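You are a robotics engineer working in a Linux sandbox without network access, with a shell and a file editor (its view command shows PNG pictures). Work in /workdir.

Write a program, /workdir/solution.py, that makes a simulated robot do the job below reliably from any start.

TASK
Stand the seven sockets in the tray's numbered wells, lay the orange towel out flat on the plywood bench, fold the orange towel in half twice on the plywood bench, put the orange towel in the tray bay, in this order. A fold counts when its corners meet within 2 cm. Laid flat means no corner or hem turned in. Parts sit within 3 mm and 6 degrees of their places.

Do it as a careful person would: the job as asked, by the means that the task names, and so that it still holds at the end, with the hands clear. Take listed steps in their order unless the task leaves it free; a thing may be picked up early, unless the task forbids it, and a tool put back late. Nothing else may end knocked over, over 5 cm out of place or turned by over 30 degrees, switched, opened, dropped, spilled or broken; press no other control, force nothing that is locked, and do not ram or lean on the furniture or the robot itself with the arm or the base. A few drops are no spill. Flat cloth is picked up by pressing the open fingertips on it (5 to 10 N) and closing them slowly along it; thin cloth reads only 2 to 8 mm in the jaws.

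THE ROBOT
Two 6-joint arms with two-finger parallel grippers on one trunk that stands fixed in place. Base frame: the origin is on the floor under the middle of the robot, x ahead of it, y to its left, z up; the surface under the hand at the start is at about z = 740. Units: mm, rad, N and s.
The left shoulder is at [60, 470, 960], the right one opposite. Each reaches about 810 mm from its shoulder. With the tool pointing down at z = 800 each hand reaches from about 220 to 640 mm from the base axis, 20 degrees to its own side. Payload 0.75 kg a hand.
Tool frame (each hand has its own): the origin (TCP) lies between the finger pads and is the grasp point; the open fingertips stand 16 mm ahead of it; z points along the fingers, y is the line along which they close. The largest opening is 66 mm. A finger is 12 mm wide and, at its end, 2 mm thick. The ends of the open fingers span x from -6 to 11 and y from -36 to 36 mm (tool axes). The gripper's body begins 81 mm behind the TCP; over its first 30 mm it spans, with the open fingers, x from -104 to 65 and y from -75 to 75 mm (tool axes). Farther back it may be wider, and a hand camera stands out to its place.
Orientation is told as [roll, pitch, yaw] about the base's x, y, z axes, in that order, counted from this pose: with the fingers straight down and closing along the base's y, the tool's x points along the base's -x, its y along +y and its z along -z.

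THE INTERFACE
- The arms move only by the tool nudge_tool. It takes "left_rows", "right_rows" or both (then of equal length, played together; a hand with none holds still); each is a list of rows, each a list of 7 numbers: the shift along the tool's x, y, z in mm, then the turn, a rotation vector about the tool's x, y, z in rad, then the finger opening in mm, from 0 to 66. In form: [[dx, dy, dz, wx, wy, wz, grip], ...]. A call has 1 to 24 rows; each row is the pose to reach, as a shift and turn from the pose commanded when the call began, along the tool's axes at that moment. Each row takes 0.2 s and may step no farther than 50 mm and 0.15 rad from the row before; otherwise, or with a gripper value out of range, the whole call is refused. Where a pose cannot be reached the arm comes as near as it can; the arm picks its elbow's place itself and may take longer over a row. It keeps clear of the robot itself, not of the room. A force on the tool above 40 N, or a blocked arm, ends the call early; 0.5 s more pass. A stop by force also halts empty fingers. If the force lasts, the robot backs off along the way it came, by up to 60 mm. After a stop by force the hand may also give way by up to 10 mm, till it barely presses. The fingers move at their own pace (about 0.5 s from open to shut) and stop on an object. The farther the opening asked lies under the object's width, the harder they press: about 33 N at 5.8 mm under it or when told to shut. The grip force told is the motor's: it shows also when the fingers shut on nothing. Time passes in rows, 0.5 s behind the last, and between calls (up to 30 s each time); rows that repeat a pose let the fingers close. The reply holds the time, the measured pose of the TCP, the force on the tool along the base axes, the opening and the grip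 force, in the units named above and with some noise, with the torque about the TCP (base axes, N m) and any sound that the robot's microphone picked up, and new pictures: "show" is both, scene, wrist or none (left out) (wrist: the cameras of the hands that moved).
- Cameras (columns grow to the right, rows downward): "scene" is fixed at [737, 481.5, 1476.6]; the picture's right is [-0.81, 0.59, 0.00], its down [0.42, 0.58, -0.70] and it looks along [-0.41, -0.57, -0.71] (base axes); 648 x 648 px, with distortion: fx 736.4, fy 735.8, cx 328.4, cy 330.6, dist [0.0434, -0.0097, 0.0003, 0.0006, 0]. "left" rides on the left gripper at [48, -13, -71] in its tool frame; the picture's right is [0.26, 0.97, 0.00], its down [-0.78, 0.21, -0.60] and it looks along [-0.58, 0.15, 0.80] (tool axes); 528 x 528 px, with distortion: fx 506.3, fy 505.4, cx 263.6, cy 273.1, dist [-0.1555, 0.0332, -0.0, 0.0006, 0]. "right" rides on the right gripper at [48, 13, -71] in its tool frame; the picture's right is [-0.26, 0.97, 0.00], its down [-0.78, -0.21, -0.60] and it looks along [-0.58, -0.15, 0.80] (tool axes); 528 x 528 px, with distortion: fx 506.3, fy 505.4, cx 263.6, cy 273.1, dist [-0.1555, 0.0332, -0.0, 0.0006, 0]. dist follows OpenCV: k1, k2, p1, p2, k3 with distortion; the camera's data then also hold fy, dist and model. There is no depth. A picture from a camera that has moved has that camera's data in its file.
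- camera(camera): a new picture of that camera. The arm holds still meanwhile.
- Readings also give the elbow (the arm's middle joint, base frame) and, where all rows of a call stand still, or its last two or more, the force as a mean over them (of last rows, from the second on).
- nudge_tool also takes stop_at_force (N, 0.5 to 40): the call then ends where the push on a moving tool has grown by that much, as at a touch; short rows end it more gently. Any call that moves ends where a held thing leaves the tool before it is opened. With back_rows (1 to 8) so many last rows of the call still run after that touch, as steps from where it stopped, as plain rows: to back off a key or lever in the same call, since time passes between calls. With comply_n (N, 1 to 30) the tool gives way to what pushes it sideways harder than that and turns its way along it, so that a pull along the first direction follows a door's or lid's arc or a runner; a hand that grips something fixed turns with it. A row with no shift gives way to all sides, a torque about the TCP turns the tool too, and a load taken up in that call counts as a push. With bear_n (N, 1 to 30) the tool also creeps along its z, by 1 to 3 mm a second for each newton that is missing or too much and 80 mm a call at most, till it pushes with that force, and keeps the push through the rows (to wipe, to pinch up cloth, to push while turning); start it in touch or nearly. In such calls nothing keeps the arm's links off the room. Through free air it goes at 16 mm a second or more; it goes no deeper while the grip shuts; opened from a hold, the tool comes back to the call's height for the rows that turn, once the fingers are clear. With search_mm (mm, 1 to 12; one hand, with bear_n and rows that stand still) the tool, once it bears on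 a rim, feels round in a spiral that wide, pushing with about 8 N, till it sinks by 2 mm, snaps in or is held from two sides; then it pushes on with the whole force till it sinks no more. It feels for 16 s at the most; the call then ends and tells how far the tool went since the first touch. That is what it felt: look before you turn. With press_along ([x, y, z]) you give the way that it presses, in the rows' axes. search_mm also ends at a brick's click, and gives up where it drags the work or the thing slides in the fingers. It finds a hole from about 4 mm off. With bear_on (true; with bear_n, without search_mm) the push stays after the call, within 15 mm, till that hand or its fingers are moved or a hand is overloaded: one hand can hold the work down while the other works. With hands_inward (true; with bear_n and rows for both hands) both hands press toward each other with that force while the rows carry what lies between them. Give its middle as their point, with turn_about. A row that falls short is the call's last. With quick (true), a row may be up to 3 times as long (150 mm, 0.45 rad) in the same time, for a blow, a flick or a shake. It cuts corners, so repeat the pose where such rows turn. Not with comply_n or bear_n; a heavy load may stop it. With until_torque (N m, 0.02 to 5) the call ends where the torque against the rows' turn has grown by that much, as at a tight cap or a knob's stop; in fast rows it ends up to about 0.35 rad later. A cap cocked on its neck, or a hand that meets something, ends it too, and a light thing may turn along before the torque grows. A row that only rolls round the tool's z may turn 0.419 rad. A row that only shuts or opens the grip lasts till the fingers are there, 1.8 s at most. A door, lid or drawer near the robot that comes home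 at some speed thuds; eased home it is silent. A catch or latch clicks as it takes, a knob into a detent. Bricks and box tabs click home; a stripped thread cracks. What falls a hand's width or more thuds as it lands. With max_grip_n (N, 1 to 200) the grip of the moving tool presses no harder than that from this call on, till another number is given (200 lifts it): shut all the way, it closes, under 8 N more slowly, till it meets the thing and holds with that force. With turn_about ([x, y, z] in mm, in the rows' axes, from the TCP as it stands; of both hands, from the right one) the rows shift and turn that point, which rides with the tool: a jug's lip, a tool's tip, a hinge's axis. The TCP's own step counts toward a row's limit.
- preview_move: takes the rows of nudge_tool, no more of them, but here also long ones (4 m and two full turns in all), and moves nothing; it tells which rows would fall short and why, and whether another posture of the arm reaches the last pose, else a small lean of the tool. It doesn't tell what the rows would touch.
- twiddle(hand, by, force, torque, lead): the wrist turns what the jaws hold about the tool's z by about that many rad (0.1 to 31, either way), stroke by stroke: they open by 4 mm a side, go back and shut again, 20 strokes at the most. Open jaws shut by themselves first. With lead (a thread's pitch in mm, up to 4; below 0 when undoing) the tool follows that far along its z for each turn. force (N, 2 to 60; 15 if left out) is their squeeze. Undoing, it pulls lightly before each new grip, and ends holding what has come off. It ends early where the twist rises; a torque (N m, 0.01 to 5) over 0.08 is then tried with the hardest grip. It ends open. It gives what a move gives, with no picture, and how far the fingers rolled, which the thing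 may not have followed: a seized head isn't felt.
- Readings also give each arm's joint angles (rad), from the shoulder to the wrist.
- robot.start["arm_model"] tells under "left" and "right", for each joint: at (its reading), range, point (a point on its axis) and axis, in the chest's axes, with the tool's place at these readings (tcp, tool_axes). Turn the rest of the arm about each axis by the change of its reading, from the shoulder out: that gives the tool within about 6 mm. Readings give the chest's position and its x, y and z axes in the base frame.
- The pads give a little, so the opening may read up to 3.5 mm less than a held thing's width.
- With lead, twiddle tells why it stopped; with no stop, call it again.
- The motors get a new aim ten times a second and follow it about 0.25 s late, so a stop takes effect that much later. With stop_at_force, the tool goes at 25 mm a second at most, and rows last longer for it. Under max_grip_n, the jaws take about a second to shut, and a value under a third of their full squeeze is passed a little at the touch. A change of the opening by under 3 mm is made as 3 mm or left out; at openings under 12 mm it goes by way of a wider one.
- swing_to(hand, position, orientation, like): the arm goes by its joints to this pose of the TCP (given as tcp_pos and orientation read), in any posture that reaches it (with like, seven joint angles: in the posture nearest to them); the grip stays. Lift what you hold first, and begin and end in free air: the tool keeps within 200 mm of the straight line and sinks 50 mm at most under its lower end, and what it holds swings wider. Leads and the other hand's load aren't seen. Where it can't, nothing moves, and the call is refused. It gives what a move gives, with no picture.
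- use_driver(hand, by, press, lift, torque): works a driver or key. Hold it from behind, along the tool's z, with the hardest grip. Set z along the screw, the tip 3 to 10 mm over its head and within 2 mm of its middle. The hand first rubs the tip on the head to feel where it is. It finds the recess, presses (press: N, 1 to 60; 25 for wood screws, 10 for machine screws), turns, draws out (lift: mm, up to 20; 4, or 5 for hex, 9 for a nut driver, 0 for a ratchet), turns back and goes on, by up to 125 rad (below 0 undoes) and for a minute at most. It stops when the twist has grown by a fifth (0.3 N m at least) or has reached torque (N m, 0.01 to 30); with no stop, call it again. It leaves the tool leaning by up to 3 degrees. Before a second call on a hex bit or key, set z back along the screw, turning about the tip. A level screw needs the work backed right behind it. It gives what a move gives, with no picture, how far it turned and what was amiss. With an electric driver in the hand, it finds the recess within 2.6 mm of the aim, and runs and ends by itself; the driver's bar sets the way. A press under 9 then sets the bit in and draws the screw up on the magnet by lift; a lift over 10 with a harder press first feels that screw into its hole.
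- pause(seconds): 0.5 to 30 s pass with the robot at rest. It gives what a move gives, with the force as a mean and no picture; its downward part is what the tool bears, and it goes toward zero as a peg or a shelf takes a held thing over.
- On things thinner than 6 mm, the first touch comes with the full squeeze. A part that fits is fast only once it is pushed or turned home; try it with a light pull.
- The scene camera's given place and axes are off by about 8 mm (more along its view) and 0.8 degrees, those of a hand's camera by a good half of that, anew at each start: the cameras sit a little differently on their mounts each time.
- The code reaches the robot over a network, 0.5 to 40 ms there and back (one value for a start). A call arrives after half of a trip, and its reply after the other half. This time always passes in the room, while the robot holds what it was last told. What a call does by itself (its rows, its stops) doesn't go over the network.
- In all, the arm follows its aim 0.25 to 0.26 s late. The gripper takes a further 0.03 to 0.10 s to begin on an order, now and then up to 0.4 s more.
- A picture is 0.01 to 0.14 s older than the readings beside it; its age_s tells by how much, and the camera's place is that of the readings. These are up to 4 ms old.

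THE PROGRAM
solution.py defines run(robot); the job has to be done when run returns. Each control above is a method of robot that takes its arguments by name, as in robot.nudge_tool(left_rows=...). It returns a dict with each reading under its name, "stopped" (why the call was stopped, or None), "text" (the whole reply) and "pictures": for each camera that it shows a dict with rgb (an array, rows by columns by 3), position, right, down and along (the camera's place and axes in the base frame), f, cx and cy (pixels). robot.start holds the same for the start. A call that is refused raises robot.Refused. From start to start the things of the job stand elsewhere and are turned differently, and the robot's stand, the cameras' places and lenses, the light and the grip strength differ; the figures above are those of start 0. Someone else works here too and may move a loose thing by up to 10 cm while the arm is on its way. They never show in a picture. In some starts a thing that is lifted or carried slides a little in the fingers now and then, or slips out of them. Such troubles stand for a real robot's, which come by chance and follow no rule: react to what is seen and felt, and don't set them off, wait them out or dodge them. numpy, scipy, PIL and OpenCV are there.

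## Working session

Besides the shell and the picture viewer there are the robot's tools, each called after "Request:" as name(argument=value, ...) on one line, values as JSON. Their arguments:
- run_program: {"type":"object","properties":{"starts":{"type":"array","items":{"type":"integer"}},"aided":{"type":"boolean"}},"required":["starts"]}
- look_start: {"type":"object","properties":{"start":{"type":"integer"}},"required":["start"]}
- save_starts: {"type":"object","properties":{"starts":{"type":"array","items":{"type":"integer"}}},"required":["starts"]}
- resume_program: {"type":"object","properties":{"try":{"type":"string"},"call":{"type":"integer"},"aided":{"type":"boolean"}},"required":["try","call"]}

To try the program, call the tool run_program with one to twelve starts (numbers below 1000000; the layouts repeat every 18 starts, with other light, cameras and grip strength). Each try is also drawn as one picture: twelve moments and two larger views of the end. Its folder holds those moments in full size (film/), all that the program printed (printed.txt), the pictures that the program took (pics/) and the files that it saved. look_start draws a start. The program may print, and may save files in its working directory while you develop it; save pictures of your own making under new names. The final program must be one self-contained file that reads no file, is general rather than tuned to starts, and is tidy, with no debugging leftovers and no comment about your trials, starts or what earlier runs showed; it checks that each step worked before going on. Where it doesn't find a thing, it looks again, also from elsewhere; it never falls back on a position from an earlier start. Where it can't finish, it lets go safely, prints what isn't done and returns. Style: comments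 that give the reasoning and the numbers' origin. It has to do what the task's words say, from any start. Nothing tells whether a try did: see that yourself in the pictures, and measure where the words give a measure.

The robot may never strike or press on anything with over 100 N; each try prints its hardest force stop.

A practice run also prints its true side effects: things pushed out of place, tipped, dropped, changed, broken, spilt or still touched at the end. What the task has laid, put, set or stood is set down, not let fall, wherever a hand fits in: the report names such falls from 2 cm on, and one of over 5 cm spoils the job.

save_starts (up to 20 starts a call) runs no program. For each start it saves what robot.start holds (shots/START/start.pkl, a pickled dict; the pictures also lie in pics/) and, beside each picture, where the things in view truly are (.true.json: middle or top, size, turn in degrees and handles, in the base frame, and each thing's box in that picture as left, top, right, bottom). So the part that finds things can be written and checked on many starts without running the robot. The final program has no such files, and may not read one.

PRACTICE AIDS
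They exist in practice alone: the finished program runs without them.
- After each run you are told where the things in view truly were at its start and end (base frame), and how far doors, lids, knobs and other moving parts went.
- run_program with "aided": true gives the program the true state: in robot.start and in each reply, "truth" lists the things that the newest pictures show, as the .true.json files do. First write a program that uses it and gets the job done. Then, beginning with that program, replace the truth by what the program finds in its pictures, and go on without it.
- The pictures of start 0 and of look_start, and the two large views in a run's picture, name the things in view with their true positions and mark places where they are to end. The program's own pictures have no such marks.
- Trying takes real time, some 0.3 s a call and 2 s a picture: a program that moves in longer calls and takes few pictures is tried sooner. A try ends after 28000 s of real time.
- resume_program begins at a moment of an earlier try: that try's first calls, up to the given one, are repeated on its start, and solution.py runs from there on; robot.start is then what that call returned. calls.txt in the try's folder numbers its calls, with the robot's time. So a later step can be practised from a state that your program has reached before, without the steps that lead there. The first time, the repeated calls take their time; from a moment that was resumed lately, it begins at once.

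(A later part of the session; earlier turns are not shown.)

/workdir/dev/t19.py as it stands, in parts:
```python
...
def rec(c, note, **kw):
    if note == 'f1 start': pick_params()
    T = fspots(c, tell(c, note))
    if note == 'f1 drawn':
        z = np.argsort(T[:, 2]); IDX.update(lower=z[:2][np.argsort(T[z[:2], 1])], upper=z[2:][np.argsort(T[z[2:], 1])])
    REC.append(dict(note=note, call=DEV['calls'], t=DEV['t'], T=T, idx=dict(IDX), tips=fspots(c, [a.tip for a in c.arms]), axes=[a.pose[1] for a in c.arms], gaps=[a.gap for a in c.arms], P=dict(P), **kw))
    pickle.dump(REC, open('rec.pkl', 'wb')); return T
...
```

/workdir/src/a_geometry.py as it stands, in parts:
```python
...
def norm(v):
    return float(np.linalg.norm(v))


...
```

Request:
run_program(starts=[121,133,112,125,116,113], aided=true)

```text
start 121: the program ran to its end; ended at 1635 s after 893 calls; force stops 1, the hardest at 40 N; side effects: none; picture: runs/048_start121/film.png
truly, at the start (base frame, mm): eleven millimetre socket middle [301.0, 3.0, 758.0], turned 15.0 degrees; thirteen millimetre socket middle [299.0, -65.0, 759.0], turned 82.0 degrees; fifteen millimetre socket middle [304.0, 151.0, 760.0], turned 153.0 degrees; seventeen millimetre socket middle [314.0, 211.0, 760.0], turned -66.0 degrees; nineteen millimetre socket middle [284.0, 56.0, 761.0], turned 141.0 degrees; twenty-two millimetre socket middle [384.0, -125.0, 762.0], turned -111.0 degrees; twenty-four millimetre socket middle [304.0, -127.0, 762.0], turned -112.0 degrees; orange towel middle [533.0, -265.0, 762.0], its own corners [[567.0, -297.0, 743.0], [624.0, -198.0, 743.0], [384.0, -265.0, 744.0], [549.0, -397.0, 743.0]], 26% lying open; plywood bench top [600.0, -90.0, 740.0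], turned 90.0 degrees; tray bay top [527.0, 73.0, 748.0], turned -90.0 degrees; call-out tray middle [502.0, 73.0, 760.0], turned -90.0 degrees; red tape gun middle [459.0, 319.0, 769.0], turned 2.0 degrees
truly, at the end (base frame, mm): eleven millimetre socket middle [403.0, 204.0, 766.0], turned 39.0 degrees; thirteen millimetre socket middle [402.0, 173.0, 767.0], turned 87.0 degrees; fifteen millimetre socket middle [401.0, 139.0, 768.0], turned 160.0 degrees; seventeen millimetre socket middle [402.0, 102.0, 768.0], turned -79.0 degrees; nineteen millimetre socket middle [400.0, 60.0, 769.0], turned 130.0 degrees; twenty-two millimetre socket middle [398.0, 17.0, 770.0], turned -107.0 degrees; twenty-four millimetre socket middle [397.0, -27.0, 770.0], turned -104.0 degrees; orange towel middle [520.0, 51.0, 762.0], its own corners [[459.0, 161.0, 763.0], [456.0, 171.0, 756.0], [463.0, 167.0, 751.0], [407.0, 29.0, 812.0]], 31% lying open; plywood bench top [600.0, -90.0, 740.0], turned 90.0 degrees; tray bay top [525.0, 80.0, 748.0], turned -91.0 degrees; brown carton right bottom flap middle [370.0, 490.0, 744.0], turned to -0.0 degrees (shut 90.0, open 0.0); red tape gun middle [459.0, 319.0, 769.0], turned 2.0 degrees; brown carton back bottom flap middle [366.0, 525.0, 751.0], turned to 0.0 degrees (shut 90.0, open 0.0); brown carton right wall middle [455.0, 490.0, 744.0], turned to 2.0 degrees (shut 90.0, open 0.0); brown carton back wall middle [455.0, 525.0, 751.0], turned to 178.0 degrees (shut 90.0, open 0.0); brown carton right top flap middle [540.0, 490.0, 744.0], turned to -0.0 degrees (shut 90.0, open 0.0)
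truly, parts that move: brown carton right bottom flap turns from 90 (shut) to 0 (open) degrees: -0 at the start, -0 to -0 on the way, -0 at the end; brown carton back bottom flap turns from 90 (shut) to 0 (open) degrees: 0 at the start, 0 to 0 on the way, 0 at the end; brown carton right wall turns from 90 (shut) to 0 (open) degrees: 2 at the start, 2 to 2 on the way, 2 at the end; brown carton back wall turns from 90 (shut) to 0 (open) degrees: 178 at the start, 178 to 178 on the way, 178 at the end; brown carton right top flap turns from 90 (shut) to 0 (open) degrees: -0 at the start, -0 to -0 on the way, -0 at the end; brown carton back top flap turns from 90 (shut) to 0 (open) degrees: 0 at the start, 0 to 0 on the way, 0 at the end

start 133: the program ran to its end; ended at 1331 s after 677 calls; force stops 0; side effects: none; picture: runs/048_start133/film.png
truly, at the start (base frame, mm): eleven millimetre socket middle [296.0, -11.0, 758.0], turned 20.0 degrees; thirteen millimetre socket middle [345.0, -321.0, 759.0], turned 14.0 degrees; fifteen millimetre socket middle [342.0, 53.0, 760.0], turned 80.0 degrees; seventeen millimetre socket middle [289.0, 154.0, 760.0], turned -101.0 degrees; nineteen millimetre socket middle [296.0, 104.0, 761.0], turned 170.0 degrees; twenty-two millimetre socket middle [310.0, -58.0, 762.0], turned -64.0 degrees; twenty-four millimetre socket middle [311.0, -169.0, 762.0], turned 144.0 degrees; orange towel middle [505.0, -298.0, 760.0], its own corners [[544.0, -317.0, 743.0], [581.0, -206.0, 743.0], [344.0, -308.0, 743.0], [519.0, -434.0, 743.0]], 27% lying open; plywood bench top [600.0, -140.0, 740.0], turned 90.0 degrees; tray bay top [527.0, 23.0, 748.0], turned -90.0 degrees; call-out tray middle [502.0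, 23.0, 760.0], turned -90.0 degrees; red tape gun middle [459.0, 269.0, 769.0], turned 2.0 degrees
truly, at the end (base frame, mm): eleven millimetre socket middle [403.0, 146.0, 766.0], turned 50.0 degrees; thirteen millimetre socket middle [403.0, 115.0, 767.0], turned 18.0 degrees; fifteen millimetre socket middle [403.0, 80.0, 768.0], turned 61.0 degrees; seventeen millimetre socket middle [402.0, 42.0, 768.0], turned -82.0 degrees; nineteen millimetre socket middle [403.0, 3.0, 769.0], turned -180.0 degrees; twenty-two millimetre socket middle [402.0, -41.0, 770.0], turned -68.0 degrees; twenty-four millimetre socket middle [402.0, -85.0, 770.0], turned 139.0 degrees; orange towel middle [434.0, -332.0, 749.0], its own corners [[464.0, -584.0, 751.0], [266.0, -495.0, 743.0], [387.0, -144.0, 781.0], [476.0, -173.0, 742.0]], 63% lying open; plywood bench top [600.0, -140.0, 740.0], turned 90.0 degrees; tray bay top [528.0, 24.0, 748.0], turned -90.0 degrees; brown carton right bottom flap middle [370.0, 440.0, 744.0], turned to -0.0 degrees (shut 90.0, open 0.0); brown carton back bottom flap middle [366.0, 475.0, 751.0], turned to 0.0 degrees (shut 90.0, open 0.0); brown carton right wall middle [455.0, 440.0, 744.0], turned to 2.0 degrees (shut 90.0, open 0.0); brown carton back wall middle [455.0, 475.0, 751.0], turned to 178.0 degrees (shut 90.0, open 0.0); red tape gun middle [459.0, 269.0, 769.0], turned 2.0 degrees; brown carton back top flap middle [544.0, 475.0, 751.0], turned to 0.0 degrees (shut 90.0, open 0.0)
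truly, parts that move: brown carton right bottom flap turns from 90 (shut) to 0 (open) degrees: -0 at the start, -0 to -0 on the way, -0 at the end; brown carton back bottom flap turns from 90 (shut) to 0 (open) degrees: 0 at the start, 0 to 0 on the way, 0 at the end; brown carton right wall turns from 90 (shut) to 0 (open) degrees: 2 at the start, 2 to 2 on the way, 2 at the end; brown carton back wall turns from 90 (shut) to 0 (open) degrees: 178 at the start, 178 to 178 on the way, 178 at the end; brown carton back top flap turns from 90 (shut) to 0 (open) degrees: 0 at the start, 0 to 0 on the way, 0 at the end; brown carton right top flap turns from 90 (shut) to 0 (open) degrees: -0 at the start, -0 to -0 on the way, -0 at the end

start 112: the program ran to its end; ended at 1346 s after 717 calls; force stops 0; side effects: none; picture: runs/048_start112/film.png
truly, at the start (base frame, mm): eleven millimetre socket middle [400.0, 27.0, 758.0], turned -14.0 degrees; thirteen millimetre socket middle [331.0, 235.0, 759.0], turned -43.0 degrees; fifteen millimetre socket middle [314.0, 100.0, 760.0], turned 10.0 degrees; seventeen millimetre socket middle [333.0, 284.0, 760.0], turned -132.0 degrees; nineteen millimetre socket middle [271.0, 298.0, 761.0], turned 128.0 degrees; twenty-two millimetre socket middle [335.0, -129.0, 762.0], turned -111.0 degrees; twenty-four millimetre socket middle [305.0, 41.0, 762.0], turned -142.0 degrees; orange towel middle [539.0, -111.0, 763.0], its own corners [[574.0, -138.0, 743.0], [617.0, -24.0, 743.0], [381.0, -112.0, 744.0], [555.0, -238.0, 743.0]], 25% lying open; plywood bench top [600.0, 60.0, 740.0], turned 90.0 degrees; tray bay top [527.0, 223.0, 748.0], turned -90.0 degrees; call-out tray middle [502.0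, 223.0, 760.0], turned -90.0 degrees; red tape gun middle [459.0, 469.0, 769.0], turned 2.0 degrees
truly, at the end (base frame, mm): eleven millimetre socket middle [402.0, 344.0, 766.0], turned 14.0 degrees; thirteen millimetre socket middle [402.0, 313.0, 767.0], turned -62.0 degrees; fifteen millimetre socket middle [402.0, 280.0, 768.0], turned 45.0 degrees; seventeen millimetre socket middle [402.0, 242.0, 768.0], turned -157.0 degrees; nineteen millimetre socket middle [402.0, 202.0, 769.0], turned 117.0 degrees; twenty-two millimetre socket middle [403.0, 159.0, 770.0], turned -88.0 degrees; twenty-four millimetre socket middle [402.0, 113.0, 770.0], turned -123.0 degrees; orange towel middle [515.0, 219.0, 762.0], its own corners [[467.0, 334.0, 751.0], [471.0, 343.0, 757.0], [477.0, 339.0, 763.0], [475.0, 327.0, 774.0]], 25% lying open; plywood bench top [600.0, 60.0, 740.0], turned 90.0 degrees; tray bay top [527.0, 223.0, 748.0], turned -90.0 degrees; red tape gun middle [459.0, 469.0, 769.0], turned 2.0 degrees; blue t-shirt middle [476.0, -543.0, 768.0], its own corners (two of the hem, then the upper outer ends) [[391.0, -544.0, 741.0], [502.0, -506.0, 741.0], [375.0, -683.0, 748.0], [429.0, -422.0, 741.0]], the middle of its top edge [619.0, -607.0, 742.0], 21% lying open; call-out tray middle [502.0, 223.0, 760.0], turned -90.0 degrees; brown carton back wall middle [455.0, 675.0, 751.0], turned to 178.0 degrees (shut 90.0, open 0.0)
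truly, parts that move: brown carton back wall turns from 90 (shut) to 0 (open) degrees: 178 at the start, 178 to 178 on the way, 178 at the end; brown carton back top flap turns from 90 (shut) to 0 (open) degrees: 0 at the start, 0 to 0 on the way, 0 at the end; brown carton right bottom flap turns from 90 (shut) to 0 (open) degrees: -0 at the start, -0 to -0 on the way, -0 at the end; brown carton right wall turns from 90 (shut) to 0 (open) degrees: 2 at the start, 2 to 2 on the way, 2 at the end

start 125: the program ran to its end; ended at 1490 s after 762 calls; force stops 0; side effects: none; picture: runs/048_start125/film.png
truly, at the start (base frame, mm): eleven millimetre socket middle [306.0, 227.0, 758.0], turned -43.0 degrees; thirteen millimetre socket middle [331.0, 153.0, 759.0], turned 135.0 degrees; fifteen millimetre socket middle [369.0, 108.0, 760.0], turned 160.0 degrees; seventeen millimetre socket middle [351.0, 281.0, 760.0], turned 50.0 degrees; nineteen millimetre socket middle [387.0, 205.0, 761.0], turned -93.0 degrees; twenty-two millimetre socket middle [451.0, -28.0, 762.0], turned -107.0 degrees; twenty-four millimetre socket middle [380.0, -19.0, 762.0], turned 94.0 degrees; orange towel middle [528.0, -179.0, 761.0], its own corners [[562.0, -213.0, 743.0], [616.0, -110.0, 743.0], [382.0, -196.0, 744.0], [573.0, -309.0, 743.0]], 26% lying open; plywood bench top [650.0, 10.0, 740.0], turned 90.0 degrees; tray bay top [577.0, 173.0, 748.0], turned -90.0 degrees; call-out tray middle [552.0, 173.0, 760.0], turned -90.0 degrees
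truly, at the end (base frame, mm): eleven millimetre socket middle [453.0, 294.0, 766.0], turned -21.0 degrees; thirteen millimetre socket middle [453.0, 264.0, 767.0], turned 121.0 degrees; fifteen millimetre socket middle [453.0, 229.0, 768.0], turned 177.0 degrees; seventeen millimetre socket middle [452.0, 193.0, 768.0], turned 20.0 degrees; nineteen millimetre socket middle [452.0, 152.0, 769.0], turned -94.0 degrees; twenty-two millimetre socket middle [452.0, 109.0, 770.0], turned -123.0 degrees; twenty-four millimetre socket middle [452.0, 63.0, 770.0], turned 105.0 degrees; orange towel middle [408.0, -214.0, 746.0], its own corners [[336.0, 3.0, 752.0], [287.0, -30.0, 736.0], [358.0, -438.0, 744.0], [357.0, -428.0, 757.0]], 54% lying open; plywood bench top [650.0, 10.0, 740.0], turned 90.0 degrees; tray bay top [577.0, 173.0, 748.0], turned -90.0 degrees; red tape gun middle [509.0, 419.0, 769.0], turned 2.0 degrees; blue t-shirt middle [526.0, -593.0, 768.0], its own corners (two of the hem, then the upper outer ends) [[441.0, -594.0, 741.0], [552.0, -556.0, 741.0], [425.0, -733.0, 748.0], [479.0, -472.0, 741.0]], the middle of its top edge [669.0, -657.0, 742.0], 21% lying open; call-out tray middle [552.0, 173.0, 760.0], turned -90.0 degrees
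truly, parts that move: brown carton back top flap turns from 90 (shut) to 0 (open) degrees: 0 at the start, 0 to 0 on the way, 0 at the end; brown carton back bottom flap turns from 90 (shut) to 0 (open) degrees: 0 at the start, 0 to 0 on the way, 0 at the end; brown carton back wall turns from 90 (shut) to 0 (open) degrees: 178 at the start, 178 to 178 on the way, 178 at the end; brown carton right bottom flap turns from 90 (shut) to 0 (open) degrees: -0 at the start, -0 to -0 on the way, -0 at the end; brown carton right wall turns from 90 (shut) to 0 (open) degrees: 2 at the start, 2 to 2 on the way, 2 at the end; brown carton right top flap turns from 90 (shut) to 0 (open) degrees: -0 at the start, -0 to -0 on the way, -0 at the end

start 116: the program ran to its end; ended at 1331 s after 668 calls; force stops 0; side effects: none; picture: runs/048_start116/film.png
truly, at the start (base frame, mm): eleven millimetre socket middle [273.0, -187.0, 758.0], turned -107.0 degrees; thirteen millimetre socket middle [301.0, 139.0, 759.0], turned -90.0 degrees; fifteen millimetre socket middle [334.0, 213.0, 760.0], turned 82.0 degrees; seventeen millimetre socket middle [317.0, 271.0, 760.0], turned -90.0 degrees; nineteen millimetre socket middle [297.0, 68.0, 761.0], turned 46.0 degrees; twenty-two millimetre socket middle [444.0, -63.0, 762.0], turned -17.0 degrees; twenty-four millimetre socket middle [294.0, -115.0, 762.0], turned -125.0 degrees; orange towel middle [514.0, -196.0, 758.0], its own corners [[562.0, -204.0, 743.0], [588.0, -92.0, 743.0], [367.0, -216.0, 744.0], [551.0, -346.0, 743.0]], 32% lying open; plywood bench top [600.0, -40.0, 740.0], turned 90.0 degrees; tray bay top [527.0, 123.0, 748.0], turned -90.0 degrees; call-out tray middle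 [502.0, 123.0, 760.0], turned -90.0 degrees
truly, at the end (base frame, mm): eleven millimetre socket middle [401.0, 251.0, 766.0], turned -79.0 degrees; thirteen millimetre socket middle [401.0, 219.0, 767.0], turned -59.0 degrees; fifteen millimetre socket middle [401.0, 185.0, 768.0], turned 92.0 degrees; seventeen millimetre socket middle [401.0, 148.0, 768.0], turned -116.0 degrees; nineteen millimetre socket middle [401.0, 109.0, 769.0], turned 73.0 degrees; twenty-two millimetre socket middle [400.0, 64.0, 770.0], turned -1.0 degrees; twenty-four millimetre socket middle [400.0, 18.0, 770.0], turned -110.0 degrees; orange towel middle [396.0, -271.0, 747.0], its own corners [[299.0, -67.0, 743.0], [338.0, -47.0, 750.0], [328.0, -472.0, 750.0], [330.0, -493.0, 746.0]], 53% lying open; plywood bench top [600.0, -40.0, 740.0], turned 90.0 degrees; tray bay top [526.0, 129.0, 748.0], turned -90.0 degrees; red tape gun middle [459.0, 369.0, 769.0], turned 2.0 degrees; blue t-shirt middle [476.0, -643.0, 768.0], its own corners (two of the hem, then the upper outer ends) [[391.0, -644.0, 741.0], [502.0, -606.0, 741.0], [375.0, -783.0, 748.0], [429.0, -521.0, 741.0]], the middle of its top edge [619.0, -707.0, 742.0], 21% lying open; call-out tray middle [500.0, 129.0, 760.0], turned -90.0 degrees
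truly, parts that move: brown carton back top flap turns from 90 (shut) to 0 (open) degrees: 0 at the start, 0 to 0 on the way, 0 at the end; brown carton right bottom flap turns from 90 (shut) to 0 (open) degrees: -0 at the start, -0 to -0 on the way, -0 at the end; brown carton back bottom flap turns from 90 (shut) to 0 (open) degrees: 0 at the start, 0 to 0 on the way, 0 at the end; brown carton right wall turns from 90 (shut) to 0 (open) degrees: 2 at the start, 2 to 2 on the way, 2 at the end; brown carton back wall turns from 90 (shut) to 0 (open) degrees: 178 at the start, 178 to 178 on the way, 178 at the end

start 113: the program ran to its end; ended at 1496 s after 781 calls; force stops 0; side effects: none; picture: runs/048_start113/film.png
truly, at the start (base frame, mm): eleven millimetre socket middle [397.0, -36.0, 758.0], turned -58.0 degrees; thirteen millimetre socket middle [324.0, 151.0, 759.0], turned 146.0 degrees; fifteen millimetre socket middle [278.0, 187.0, 760.0], turned 63.0 degrees; seventeen millimetre socket middle [319.0, 313.0, 760.0], turned 11.0 degrees; nineteen millimetre socket middle [333.0, 208.0, 761.0], turned -94.0 degrees; twenty-two millimetre socket middle [314.0, 96.0, 762.0], turned -91.0 degrees; twenty-four millimetre socket middle [306.0, -30.0, 762.0], turned -78.0 degrees; orange towel middle [526.0, -178.0, 762.0], its own corners [[566.0, -189.0, 743.0], [585.0, -76.0, 743.0], [380.0, -226.0, 744.0], [587.0, -298.0, 743.0]], 26% lying open; plywood bench top [600.0, 10.0, 740.0], turned 90.0 degrees; tray bay top [527.0, 173.0, 748.0], turned -90.0 degrees; call-out tray middle [502.0, 173.0, 760.0], turned -90.0 degrees; red tape gun middle [459.0, 419.0, 769.0], turned 2.0 degrees
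truly, at the end (base frame, mm): eleven millimetre socket middle [402.0, 297.0, 766.0], turned -27.0 degrees; thirteen millimetre socket middle [401.0, 266.0, 767.0], turned 139.0 degrees; fifteen millimetre socket middle [402.0, 232.0, 768.0], turned 72.0 degrees; seventeen millimetre socket middle [401.0, 195.0, 768.0], turned 3.0 degrees; nineteen millimetre socket middle [401.0, 155.0, 769.0], turned -99.0 degrees; twenty-two millimetre socket middle [400.0, 111.0, 770.0], turned -83.0 degrees; twenty-four millimetre socket middle [400.0, 64.0, 770.0], turned -66.0 degrees; orange towel middle [515.0, 168.0, 764.0], its own corners [[467.0, 284.0, 758.0], [463.0, 275.0, 771.0], [468.0, 270.0, 751.0], [470.0, 284.0, 751.0]], 24% lying open; plywood bench top [600.0, 10.0, 740.0], turned 90.0 degrees; tray bay top [526.0, 174.0, 748.0], turned -91.0 degrees; red tape gun middle [459.0, 419.0, 769.0], turned 2.0 degrees; brown carton right bottom flap middle [370.0, 590.0, 744.0], turned to -0.0 degrees (shut 90.0, open 0.0); blue t-shirt middle [476.0, -593.0, 768.0], its own corners (two of the hem, then the upper outer ends) [[391.0, -594.0, 741.0], [502.0, -556.0, 741.0], [375.0, -733.0, 748.0], [429.0, -472.0, 741.0]], the middle of its top edge [619.0, -657.0, 742.0], 21% lying open; call-out tray middle [500.0, 174.0, 760.0], turned -91.0 degrees
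truly, parts that move: brown carton back top flap turns from 90 (shut) to 0 (open) degrees: 0 at the start, 0 to 0 on the way, 0 at the end; brown carton right bottom flap turns from 90 (shut) to 0 (open) degrees: -0 at the start, -0 to -0 on the way, -0 at the end; brown carton back bottom flap turns from 90 (shut) to 0 (open) degrees: 0 at the start, 0 to 0 on the way, 0 at the end; brown carton right wall turns from 90 (shut) to 0 (open) degrees: 2 at the start, 2 to 2 on the way, 2 at the end; brown carton back wall turns from 90 (shut) to 0 (open) degrees: 178 at the start, 178 to 178 on the way, 178 at the end; brown carton right top flap turns from 90 (shut) to 0 (open) degrees: -0 at the start, -0 to -0 on the way, -0 at the end
```

```bash
cd /workdir; cat > dev/r5.py <<'E'
import pickle, glob, sys, numpy as np
I=lambda a: 'None' if a is None or a is False else str(np.round(np.array(a,float)).astype(int).tolist()).replace(' ','')
skip=sys.argv[2].split(',') if len(sys.argv)>2 else []
for f in sorted(glob.glob(f'/workdir/runs/{sys.argv[1]}*/rec.pkl')):
    print('==',f.split('/')[-2])
    for r in pickle.load(open(f,'rb')):
        n=r['note']; T=r['T']; ix=r['idx']; s=f"#{r['call']} {n}"; P=r['P']
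        if n in skip: continue
        if n in('f1 start',): print(s,f"t{r['t']:.0f}",I(r['outline'][:2,:2]),*[f'{k}={v}' for k,v in P.items() if k not in('path','limit','how','lead')]); continue
        if not ix: continue
        if n=='al start': print(s,'wanted',I(r['wanted'])); continue
        if n=='f2 start': continue
        if n=='al seen':
            e=None if not r['seen'] else np.array(r['seen'])-np.array([T[ix['lower'],:2],T[ix['upper'],:2]])
            print(s,'err',I(e),'off',I((T[ix['upper']]-T[ix['lower']])[:,:2])); continue
        if n in('packet seen','bay seen'):
            print(s,f"top {I(r['top'])} outer {I(r['outer'])} est {I(r.get('est'))} SPREAD {np.linalg.norm(T[:,None,:2]-T[:,:2],axis=2).max():.0f}"); continue
        s+=f" lo{I(T[ix['lower']])} up{I(T[ix['upper']])}"
        if n.split()[1] in('over','pinched','missed'): k=r['tips'][:,2]<200; s+=f" tip{I(r['tips'][k])} g{np.round(np.array(r['gaps'])[k],1).tolist()}"
        print(s)
E
python3 dev/r5.py 048
```

```text
== 048_start112
#329 f1 start t585 [[40,17],[39,458]] pname=low roll=-0.58 open=54.0 sroll=-0.3 sz=19
#352 f1 drawn lo[[63,27,5],[64,463,6]] up[[180,28,74],[186,467,69]]
#356 hem over lo[[61,28,6],[64,463,6]] up[[109,23,25],[116,464,24]] tip[[112,44,20],[114,444,20]] g[4.3, 4.3]
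#359 hem laid lo[[61,28,5],[63,462,6]] up[[83,31,11],[82,461,9]]
#374 al seen err [[[-2,0],[-2,-1]],[[1,-1],[-4,-2]]] off [[22,3],[19,-1]]
#375 al start wanted [[59,19],[54,450]]
#387 al pinched lo[[61,31,3],[61,462,7]] up[[90,37,22],[91,457,21]] tip[[95,55,3],[91,435,4]] g[3.2, 2.9]
#393 hem over lo[[51,28,3],[59,462,6]] up[[78,20,36],[71,452,32]] tip[[74,41,19],[67,430,16]] g[2.9, 2.5]
#396 hem laid lo[[51,28,3],[60,462,6]] up[[62,21,19],[55,453,15]]
#411 al seen err [[[1,-1],[-2,-2]],[[1,-1],[-2,0]]] off [[11,-7],[-5,-9]]
#419 f2 pinched lo[[50,37,3],[71,470,9]] up[[61,30,18],[63,462,19]] tip[[102,447,4]] g[9.0]
#424 f2 over lo[[49,29,3],[74,43,32]] up[[60,21,10],[61,39,19]] tip[[100,36,30]] g[4.3]
#427 f2 laid lo[[49,29,3],[69,32,23]] up[[60,21,9],[59,33,16]]
#435 packet seen top [67,31] outer [52,20] est [[52,27],[63,20],[62,20],[67,31]] SPREAD 20
#442 st pinched lo[[85,29,7],[88,59,52]] up[[92,37,31],[87,56,46]] tip[[125,67,8]] g[12.2]
#447 st over lo[[224,-256,11],[234,-228,75]] up[[232,-246,53],[228,-230,71]] tip[[263,-216,28]] g[9.0]
#450 st laid lo[[210,-258,11],[225,-259,29]] up[[224,-266,17],[225,-265,23]]
#455 bay seen top [226,-264,32] outer [218,-269,32] est None SPREAD 17
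#578 f1 start t1096 [[42,22],[55,462]] pname=low roll=-0.4 open=54.0 sroll=0.0 sz=15
#601 f1 drawn lo[[56,32,3],[70,468,4]] up[[178,31,73],[185,469,69]]
#605 hem over lo[[56,32,3],[69,468,4]] up[[108,26,28],[115,466,22]] tip[[113,45,22],[114,446,19]] g[4.0, 4.0]
#608 hem laid lo[[56,32,3],[66,466,5]] up[[86,25,10],[83,457,9]]
#623 al seen err [[[0,1],[-3,-1]],[[0,0],[-2,-1]]] off [[30,-7],[17,-9]]
#624 al start wanted [[56,24],[56,454]]
#636 al pinched lo[[56,33,3],[64,463,6]] up[[94,31,21],[88,453,20]] tip[[98,53,3],[94,431,4]] g[3.6, 2.9]
#642 hem over lo[[51,32,3],[63,464,5]] up[[74,23,35],[71,459,31]] tip[[71,48,19],[68,434,16]] g[3.6, 2.5]
#645 hem laid lo[[51,32,3],[63,464,4]] up[[58,24,14],[57,458,17]]
#660 al seen err [[[1,-3],[-3,-2]],[[0,0],[-2,-1]]] off [[7,-8],[-6,-6]]
#668 f2 pinched lo[[51,37,3],[70,469,5]] up[[58,30,14],[60,463,15]] tip[[104,449,4]] g[8.6]
#673 f2 over lo[[50,30,3],[75,61,34]] up[[57,22,10],[62,38,14]] tip[[99,42,29]] g[4.3]
#676 f2 laid lo[[50,30,3],[68,44,32]] up[[57,23,10],[60,36,15]]
#684 packet seen top [68,44] outer [52,23] est [[52,29],[58,24],[63,23],[68,44]] SPREAD 24
#691 st pinched lo[[87,37,16],[95,68,48]] up[[85,44,38],[88,60,47]] tip[[119,65,7]] g[11.9]
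#696 st over lo[[217,-250,21],[235,-205,62]] up[[229,-234,56],[232,-221,62]] tip[[262,-212,24]] g[10.4]
#699 st laid lo[[215,-256,11],[223,-249,34]] up[[219,-265,17],[225,-261,23]]
#704 bay seen top [225,-249,32] outer [222,-263,32] est None SPREAD 16
== 048_start113
#339 f1 start t563 [[35,21],[33,457]] pname=steep roll=-0.58 open=46.0 sroll=0.0 sz=15
#362 f1 drawn lo[[65,26,4],[55,464,3]] up[[173,31,65],[181,468,88]]
#366 hem over lo[[54,30,5],[55,464,3]] up[[105,25,13],[111,463,37]] tip[[112,47,10],[112,444,17]] g[3.7, 2.7]
#369 hem laid lo[[58,26,4],[55,463,3]] up[[96,26,11],[79,459,13]]
#385 al seen err [[[1,4],[3,0]],[[14,2],[4,-1]]] off [[38,0],[24,-4]]
#386 al start wanted [[59,21],[51,452]]
#399 al pinched lo[[64,27,5],[56,460,3]] up[[99,41,14],[91,453,22]] tip[[119,56,6],[97,433,3]] g[4.2, 2.6]
#405 hem over lo[[45,24,3],[54,460,3]] up[[51,34,12],[64,450,33]] tip[[72,48,9],[65,425,19]] g[4.2, 2.4]
#408 hem laid lo[[47,23,3],[54,460,3]] up[[44,30,8],[46,448,16]]
#424 al seen err [[[7,-2],[1,-1]],[[3,-4],[3,1]]] off [[-3,7],[-8,-12]]
#432 f2 pinched lo[[46,30,3],[64,453,3]] up[[43,36,8],[56,440,31]] tip[[97,438,2]] g[5.1]
#437 f2 over lo[[45,26,3],[77,64,34]] up[[43,31,8],[47,39,26]] tip[[93,42,29]] g[4.5]
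#440 f2 laid lo[[45,26,3],[64,40,47]] up[[43,31,8],[48,35,26]]
#449 packet seen top [60,41] outer [48,26] est [[54,21],[47,26],[54,26],[60,41]] SPREAD 24
#457 st pinched lo[[67,37,3],[66,49,47]] up[[61,38,9],[64,36,15]] tip[[113,62,8]] g[13.9]
#462 st over lo[[194,-233,11],[209,-207,57]] up[[211,-242,16],[213,-233,34]] tip[[262,-211,27]] g[9.3]
#465 st laid lo[[194,-238,11],[205,-230,48]] up[[208,-249,16],[207,-243,29]]
#470 bay seen top [205,-229,32] outer [193,-247,32] est None SPREAD 19
#649 f1 start t1250 [[33,18],[23,455]] pname=steep roll=-0.4 open=46.0 sroll=-0.3 sz=15
#671 f1 drawn lo[[68,23,5],[54,456,3]] up[[167,39,65],[178,466,86]]
#675 hem over lo[[58,26,5],[54,456,3]] up[[101,31,8],[111,460,40]] tip[[113,47,9],[112,442,18]] g[3.8, 2.6]
#678 hem laid lo[[65,20,5],[54,453,3]] up[[95,17,9],[77,449,14]]
#694 al seen err [[[0,5],[3,1]],[[1,1],[2,0]]] off [[30,-3],[23,-4]]
#695 al start wanted [[65,16],[50,443]]
#707 al pinched lo[[68,20,5],[51,453,3]] up[[103,21,20],[84,445,23]] tip[[107,46,4],[92,424,3]] g[2.9, 2.7]
#713 hem over lo[[60,19,4],[49,453,3]] up[[81,14,34],[64,444,37]] tip[[80,41,20],[65,421,19]] g[2.9, 2.6]
#716 hem laid lo[[60,19,4],[50,453,3]] up[[66,13,11],[47,445,16]]
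#732 al seen err [[[3,1],[4,0]],[[2,3],[4,0]]] off [[6,-6],[-3,-8]]
#740 f2 pinched lo[[60,26,4],[64,454,10]] up[[66,21,11],[53,443,25]] tip[[100,436,2]] g[7.8]
#745 f2 over lo[[60,22,3],[73,37,41]] up[[66,16,9],[64,19,20]] tip[[111,39,30]] g[6.7]
#748 f2 laid lo[[60,22,3],[66,27,27]] up[[66,16,8],[62,19,12]]
#755 packet seen top [65,29] outer [63,22] est [[63,20],[68,16],[61,22],[65,29]] SPREAD 11
#763 st pinched lo[[71,46,13],[77,50,45]] up[[79,33,19],[72,38,33]] tip[[107,55,8]] g[12.2]
#768 st over lo[[216,-233,23],[219,-217,65]] up[[222,-235,30],[220,-231,58]] tip[[246,-211,29]] g[9.8]
#771 st laid lo[[218,-241,11],[213,-246,31]] up[[220,-255,11],[217,-255,18]]
#776 bay seen top [211,-247,32] outer [216,-255,32] est None SPREAD 14
== 048_start116
#355 f1 start t604 [[52,4],[45,439]] pname=steep roll=-0.58 open=46.0 sroll=-0.3 sz=15
#377 f1 drawn lo[[55,30,5],[61,467,3]] up[[173,30,55],[176,466,70]]
#381 hem over lo[[45,35,7],[61,467,3]] up[[103,25,13],[107,461,22]] tip[[114,44,17],[113,440,18]] g[3.9, 4.3]
#384 hem laid lo[[45,35,6],[60,466,3]] up[[89,26,8],[82,459,13]]
#394 al seen err None off [[44,-9],[22,-7]]
#621 f1 start t1248 [[39,37],[60,462]] pname=steep roll=-0.4 open=46.0 sroll=0.0 sz=19
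#644 f1 drawn lo[[68,43,3],[84,477,8]] up[[166,41,63],[169,470,56]]
#648 hem over lo[[48,51,3],[84,477,7]] up[[103,33,18],[99,464,8]] tip[[113,50,18],[112,434,16]] g[3.9, 4.7]
#651 hem laid lo[[49,51,3],[80,477,6]] up[[88,31,10],[78,456,10]]
#659 al seen err None off [[39,-20],[-2,-21]]
== 048_start121
#415 f1 start t659 [[46,6],[28,443]] pname=low roll=-0.4 open=54.0 sroll=-0.3 sz=19
#438 f1 drawn lo[[65,16,5],[39,447,3]] up[[173,33,79],[164,466,76]]
#442 hem over lo[[58,18,7],[39,447,3]] up[[107,22,8],[96,459,27]] tip[[118,47,10],[113,441,18]] g[3.5, 3.7]
#445 hem laid lo[[57,18,6],[38,445,3]] up[[92,24,12],[72,454,13]]
#463 al seen err [[[2,4],[16,4]],[[16,0],[14,5]]] off [[35,6],[34,9]]
#464 al start wanted [[59,13],[47,438]]
#477 al pinched lo[[63,19,4],[35,445,3]] up[[112,31,9],[82,451,22]] tip[[119,57,7],[99,435,5]] g[4.2, 2.5]
#483 hem over lo[[35,16,6],[34,445,3]] up[[65,13,18],[48,432,34]] tip[[73,40,13],[60,417,17]] g[3.9, 2.4]
#486 hem laid lo[[36,16,4],[34,445,3]] up[[45,14,11],[34,432,20]]
#496 al seen err [[[4,2],[8,3]],[[3,2],[12,4]]] off [[9,-2],[0,-13]]
#504 f2 pinched lo[[36,17,4],[52,450,6]] up[[45,16,11],[39,424,26]] tip[[92,433,5]] g[4.5]
#509 f2 over lo[[36,16,4],[68,47,51]] up[[45,14,10],[40,15,29]] tip[[89,31,30]] g[4.3]
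#512 f2 laid lo[[36,16,3],[49,15,29]] up[[45,14,8],[42,12,13]]
#519 packet seen top [52,19] outer [42,17] est [[40,18],[48,16],[57,17],[52,19]] SPREAD 13
#527 st pinched lo[[64,23,3],[64,52,57]] up[[64,25,15],[58,27,22]] tip[[110,62,9]] g[13.0]
#532 st over lo[[223,-252,27],[229,-213,83]] up[[234,-249,43],[218,-239,51]] tip[[262,-213,29]] g[7.8]
#535 st laid lo[[223,-265,11],[221,-263,34]] up[[221,-267,16],[214,-264,17]]
#540 bay seen top [218,-266,32] outer [211,-266,32] est None SPREAD 9
#711 f1 start t1325 [[42,13],[31,450]] pname=low roll=-0.4 open=46.0 sroll=-0.3 sz=15
#733 f1 drawn lo[[62,21,3],[51,459,3]] up[[174,25,58],[161,462,69]]
#737 hem over lo[[55,22,3],[51,459,3]] up[[108,16,16],[88,455,18]] tip[[115,43,17],[112,439,17]] g[3.9, 3.5]
#740 hem laid lo[[56,22,3],[51,458,3]] up[[97,20,11],[70,451,10]]
#750 al seen err [[[66,7],[12,4]],[[26,0],[13,3]]] off [[41,-2],[19,-7]]
#751 al start wanted [[122,20],[56,451]]
#758 al missed lo[[67,22,3],[51,458,3]] up[[105,23,16],[70,451,10]] tip[[133,50,8]] g[0.0]
#772 al seen err [[[2,5],[13,4]],[[2,4],[14,2]]] off [[37,-8],[19,-6]]
#773 al start wanted [[54,19],[57,450]]
#785 al pinched lo[[52,31,5],[49,456,3]] up[[96,25,22],[78,447,21]] tip[[102,49,6],[97,429,6]] g[2.5, 3.4]
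#791 hem over lo[[28,26,3],[47,458,3]] up[[62,20,30],[54,449,30]] tip[[64,45,15],[69,429,16]] g[2.5, 3.4]
#794 hem laid lo[[29,26,3],[47,458,3]] up[[49,19,22],[41,448,9]]
#804 al seen err [[[7,2],[14,3]],[[6,2],[14,6]]] off [[20,-7],[-6,-10]]
#805 al start wanted [[36,19],[54,450]]
#817 al pinched lo[[33,25,3],[45,459,3]] up[[61,24,24],[48,445,8]] tip[[67,49,7],[67,430,5]] g[3.0, 2.8]
#823 hem over lo[[9,27,3],[46,458,3]] up[[48,14,29],[54,444,28]] tip[[50,42,15],[68,428,18]] g[2.6, 2.5]
#826 hem laid lo[[9,27,3],[46,458,3]] up[[30,16,21],[39,445,11]]
#836 al seen err [[[5,1],[12,3]],[[5,2],[13,5]]] off [[21,-11],[-7,-13]]
#844 f2 pinched lo[[10,32,3],[60,459,14]] up[[27,23,16],[49,452,17]] tip[[102,440,5]] g[4.2]
#849 f2 over lo[[9,24,3],[32,35,44]] up[[26,14,11],[23,25,40]] tip[[71,37,29]] g[4.0]
#852 f2 laid lo[[9,24,3],[28,20,23]] up[[26,14,10],[24,8,17]]
#859 packet seen top [33,25] outer [13,13] est [[14,28],[35,18],[27,13],[33,25]] SPREAD 22
#867 st pinched lo[[25,24,3],[48,45,48]] up[[43,26,26],[46,24,38]] tip[[95,50,12]] g[9.3]
#872 st over lo[[157,-94,73],[214,-211,52]] up[[214,-229,28],[206,-230,35]] tip[[261,-213,28]] g[6.8]
#875 st laid lo[[157,-94,72],[209,-226,23]] up[[213,-232,11],[206,-236,16]]
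#880 bay seen top [206,-226,32] outer [205,-236,32] est None SPREAD 150
== 048_start125
#369 f1 start t636 [[60,38],[71,458]] pname=low roll=-0.58 open=54.0 sroll=0.0 sz=15
#391 f1 drawn lo[[54,32,7],[60,465,3]] up[[173,31,66],[179,466,66]]
#395 hem over lo[[44,36,7],[60,465,3]] up[[105,24,13],[110,461,25]] tip[[113,44,10],[114,442,22]] g[3.7, 3.7]
#398 hem laid lo[[48,30,7],[60,464,3]] up[[88,21,9],[78,451,9]]
#412 al seen err [[[-1,4],[4,3]],[[1,-2],[4,2]]] off [[40,-9],[18,-13]]
#413 al start wanted [[47,25],[57,456]]
#426 al pinched lo[[44,33,7],[56,462,4]] up[[95,34,16],[83,448,20]] tip[[102,48,8],[94,426,2]] g[2.4, 2.7]
#432 hem over lo[[29,31,7],[54,462,4]] up[[54,34,24],[69,457,37]] tip[[59,49,16],[72,432,21]] g[2.4, 2.4]
#435 hem laid lo[[29,33,7],[54,462,4]] up[[41,28,18],[54,456,15]]
#453 al seen err [[[3,0],[7,4]],[[2,0],[3,3]]] off [[12,-5],[0,-6]]
#462 f2 pinched lo[[30,40,7],[73,466,12]] up[[41,37,16],[74,440,38]] tip[[106,442,2]] g[4.8]
#467 f2 over lo[[30,39,6],[46,65,37]] up[[40,34,10],[38,40,29]] tip[[84,50,29]] g[4.4]
#470 f2 laid lo[[30,38,6],[39,42,29]] up[[40,34,10],[35,30,16]]
#477 packet seen top [40,42] outer [33,33] est [[32,33],[43,28],[37,33],[40,42]] SPREAD 13
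#485 st pinched lo[[52,35,15],[53,73,49]] up[[64,45,28],[56,50,43]] tip[[102,68,10]] g[12.6]
#490 st over lo[[218,-238,20],[217,-199,60]] up[[226,-227,43],[220,-221,61]] tip[[264,-216,27]] g[12.2]
#493 st laid lo[[218,-243,13],[217,-248,34]] up[[228,-250,16],[221,-258,19]]
#500 bay seen top [218,-250,32] outer [220,-259,32] est None SPREAD 15
#672 f1 start t1311 [[32,23],[35,459]] pname=low roll=-0.4 open=54.0 sroll=-0.3 sz=19
#695 f1 drawn lo[[40,35,4],[58,468,3]] up[[172,32,73],[177,462,72]]
#699 hem over lo[[34,38,3],[58,468,3]] up[[109,24,22],[109,456,29]] tip[[114,44,10],[112,440,19]] g[4.1, 3.7]
#702 hem laid lo[[36,30,3],[59,464,3]] up[[93,7,10],[71,439,9]]
#720 al seen err [[[1,3],[3,2]],[[3,1],[3,0]]] off [[57,-23],[12,-25]]
#721 al start wanted [[37,24],[55,455]]
#734 al pinched lo[[58,35,3],[55,461,6]] up[[98,16,18],[81,431,24]] tip[[107,36,8],[87,415,3]] g[4.4, 3.4]
#740 hem over lo[[2,49,4],[56,466,3]] up[[44,27,24],[69,453,39]] tip[[52,47,14],[69,434,20]] g[4.8, 3.4]
#743 hem laid lo[[-15,58,-4],[56,466,4]] up[[34,25,12],[55,456,17]]
#753 al seen err [[[47,0],[3,2]],[[-47,34],[2,3]]] off [[49,-33],[-1,-10]]
== 048_start133
#417 f1 start t759 [[70,0],[15,417]] pname=steep roll=-0.58 open=54.0 sroll=0.0 sz=19
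#439 f1 drawn lo[[53,27,3],[49,464,5]] up[[159,24,55],[161,463,66]]
#443 hem over lo[[47,28,3],[49,464,5]] up[[99,18,16],[90,459,22]] tip[[102,46,18],[102,438,20]] g[4.6, 3.7]
#446 hem laid lo[[47,28,3],[49,464,5]] up[[81,26,12],[68,459,9]]
#456 al seen err [[[2,3],[0,-1]],[[0,1],[1,0]]] off [[34,-2],[19,-5]]
#457 al start wanted [[49,22],[42,452]]
#469 al pinched lo[[55,29,3],[46,462,5]] up[[96,36,16],[77,456,21]] tip[[96,58,8],[83,432,4]] g[3.2, 2.5]
#475 hem over lo[[52,24,3],[45,462,5]] up[[71,25,21],[56,451,36]] tip[[70,47,11],[58,427,20]] g[3.2, 2.3]
#478 hem laid lo[[47,26,3],[45,462,5]] up[[49,21,14],[39,451,13]]
#488 al seen err [[[2,1],[1,-2]],[[-1,0],[2,1]]] off [[2,-5],[-6,-11]]
#496 f2 pinched lo[[45,34,3],[56,459,19]] up[[46,29,14],[54,457,26]] tip[[92,443,2]] g[7.1]
#501 f2 over lo[[44,28,3],[55,37,46]] up[[45,23,13],[50,23,45]] tip[[92,40,29]] g[4.1]
#504 f2 laid lo[[44,28,3],[54,25,21]] up[[45,23,8],[48,12,16]]
#511 packet seen top [56,26] outer [47,12] est [[49,27],[48,21],[51,12],[56,26]] SPREAD 16
#518 st pinched lo[[67,19,6],[68,48,52]] up[[66,32,31],[72,22,36]] tip[[109,54,8]] g[11.3]
#524 st over lo[[285,-120,15],[290,-85,81]] up[[327,-59,47],[291,-62,78]] tip[[282,-79,26]] g[7.4]
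#527 st laid lo[[285,-118,17],[296,-17,20]] up[[334,-42,12],[301,-10,19]]
```

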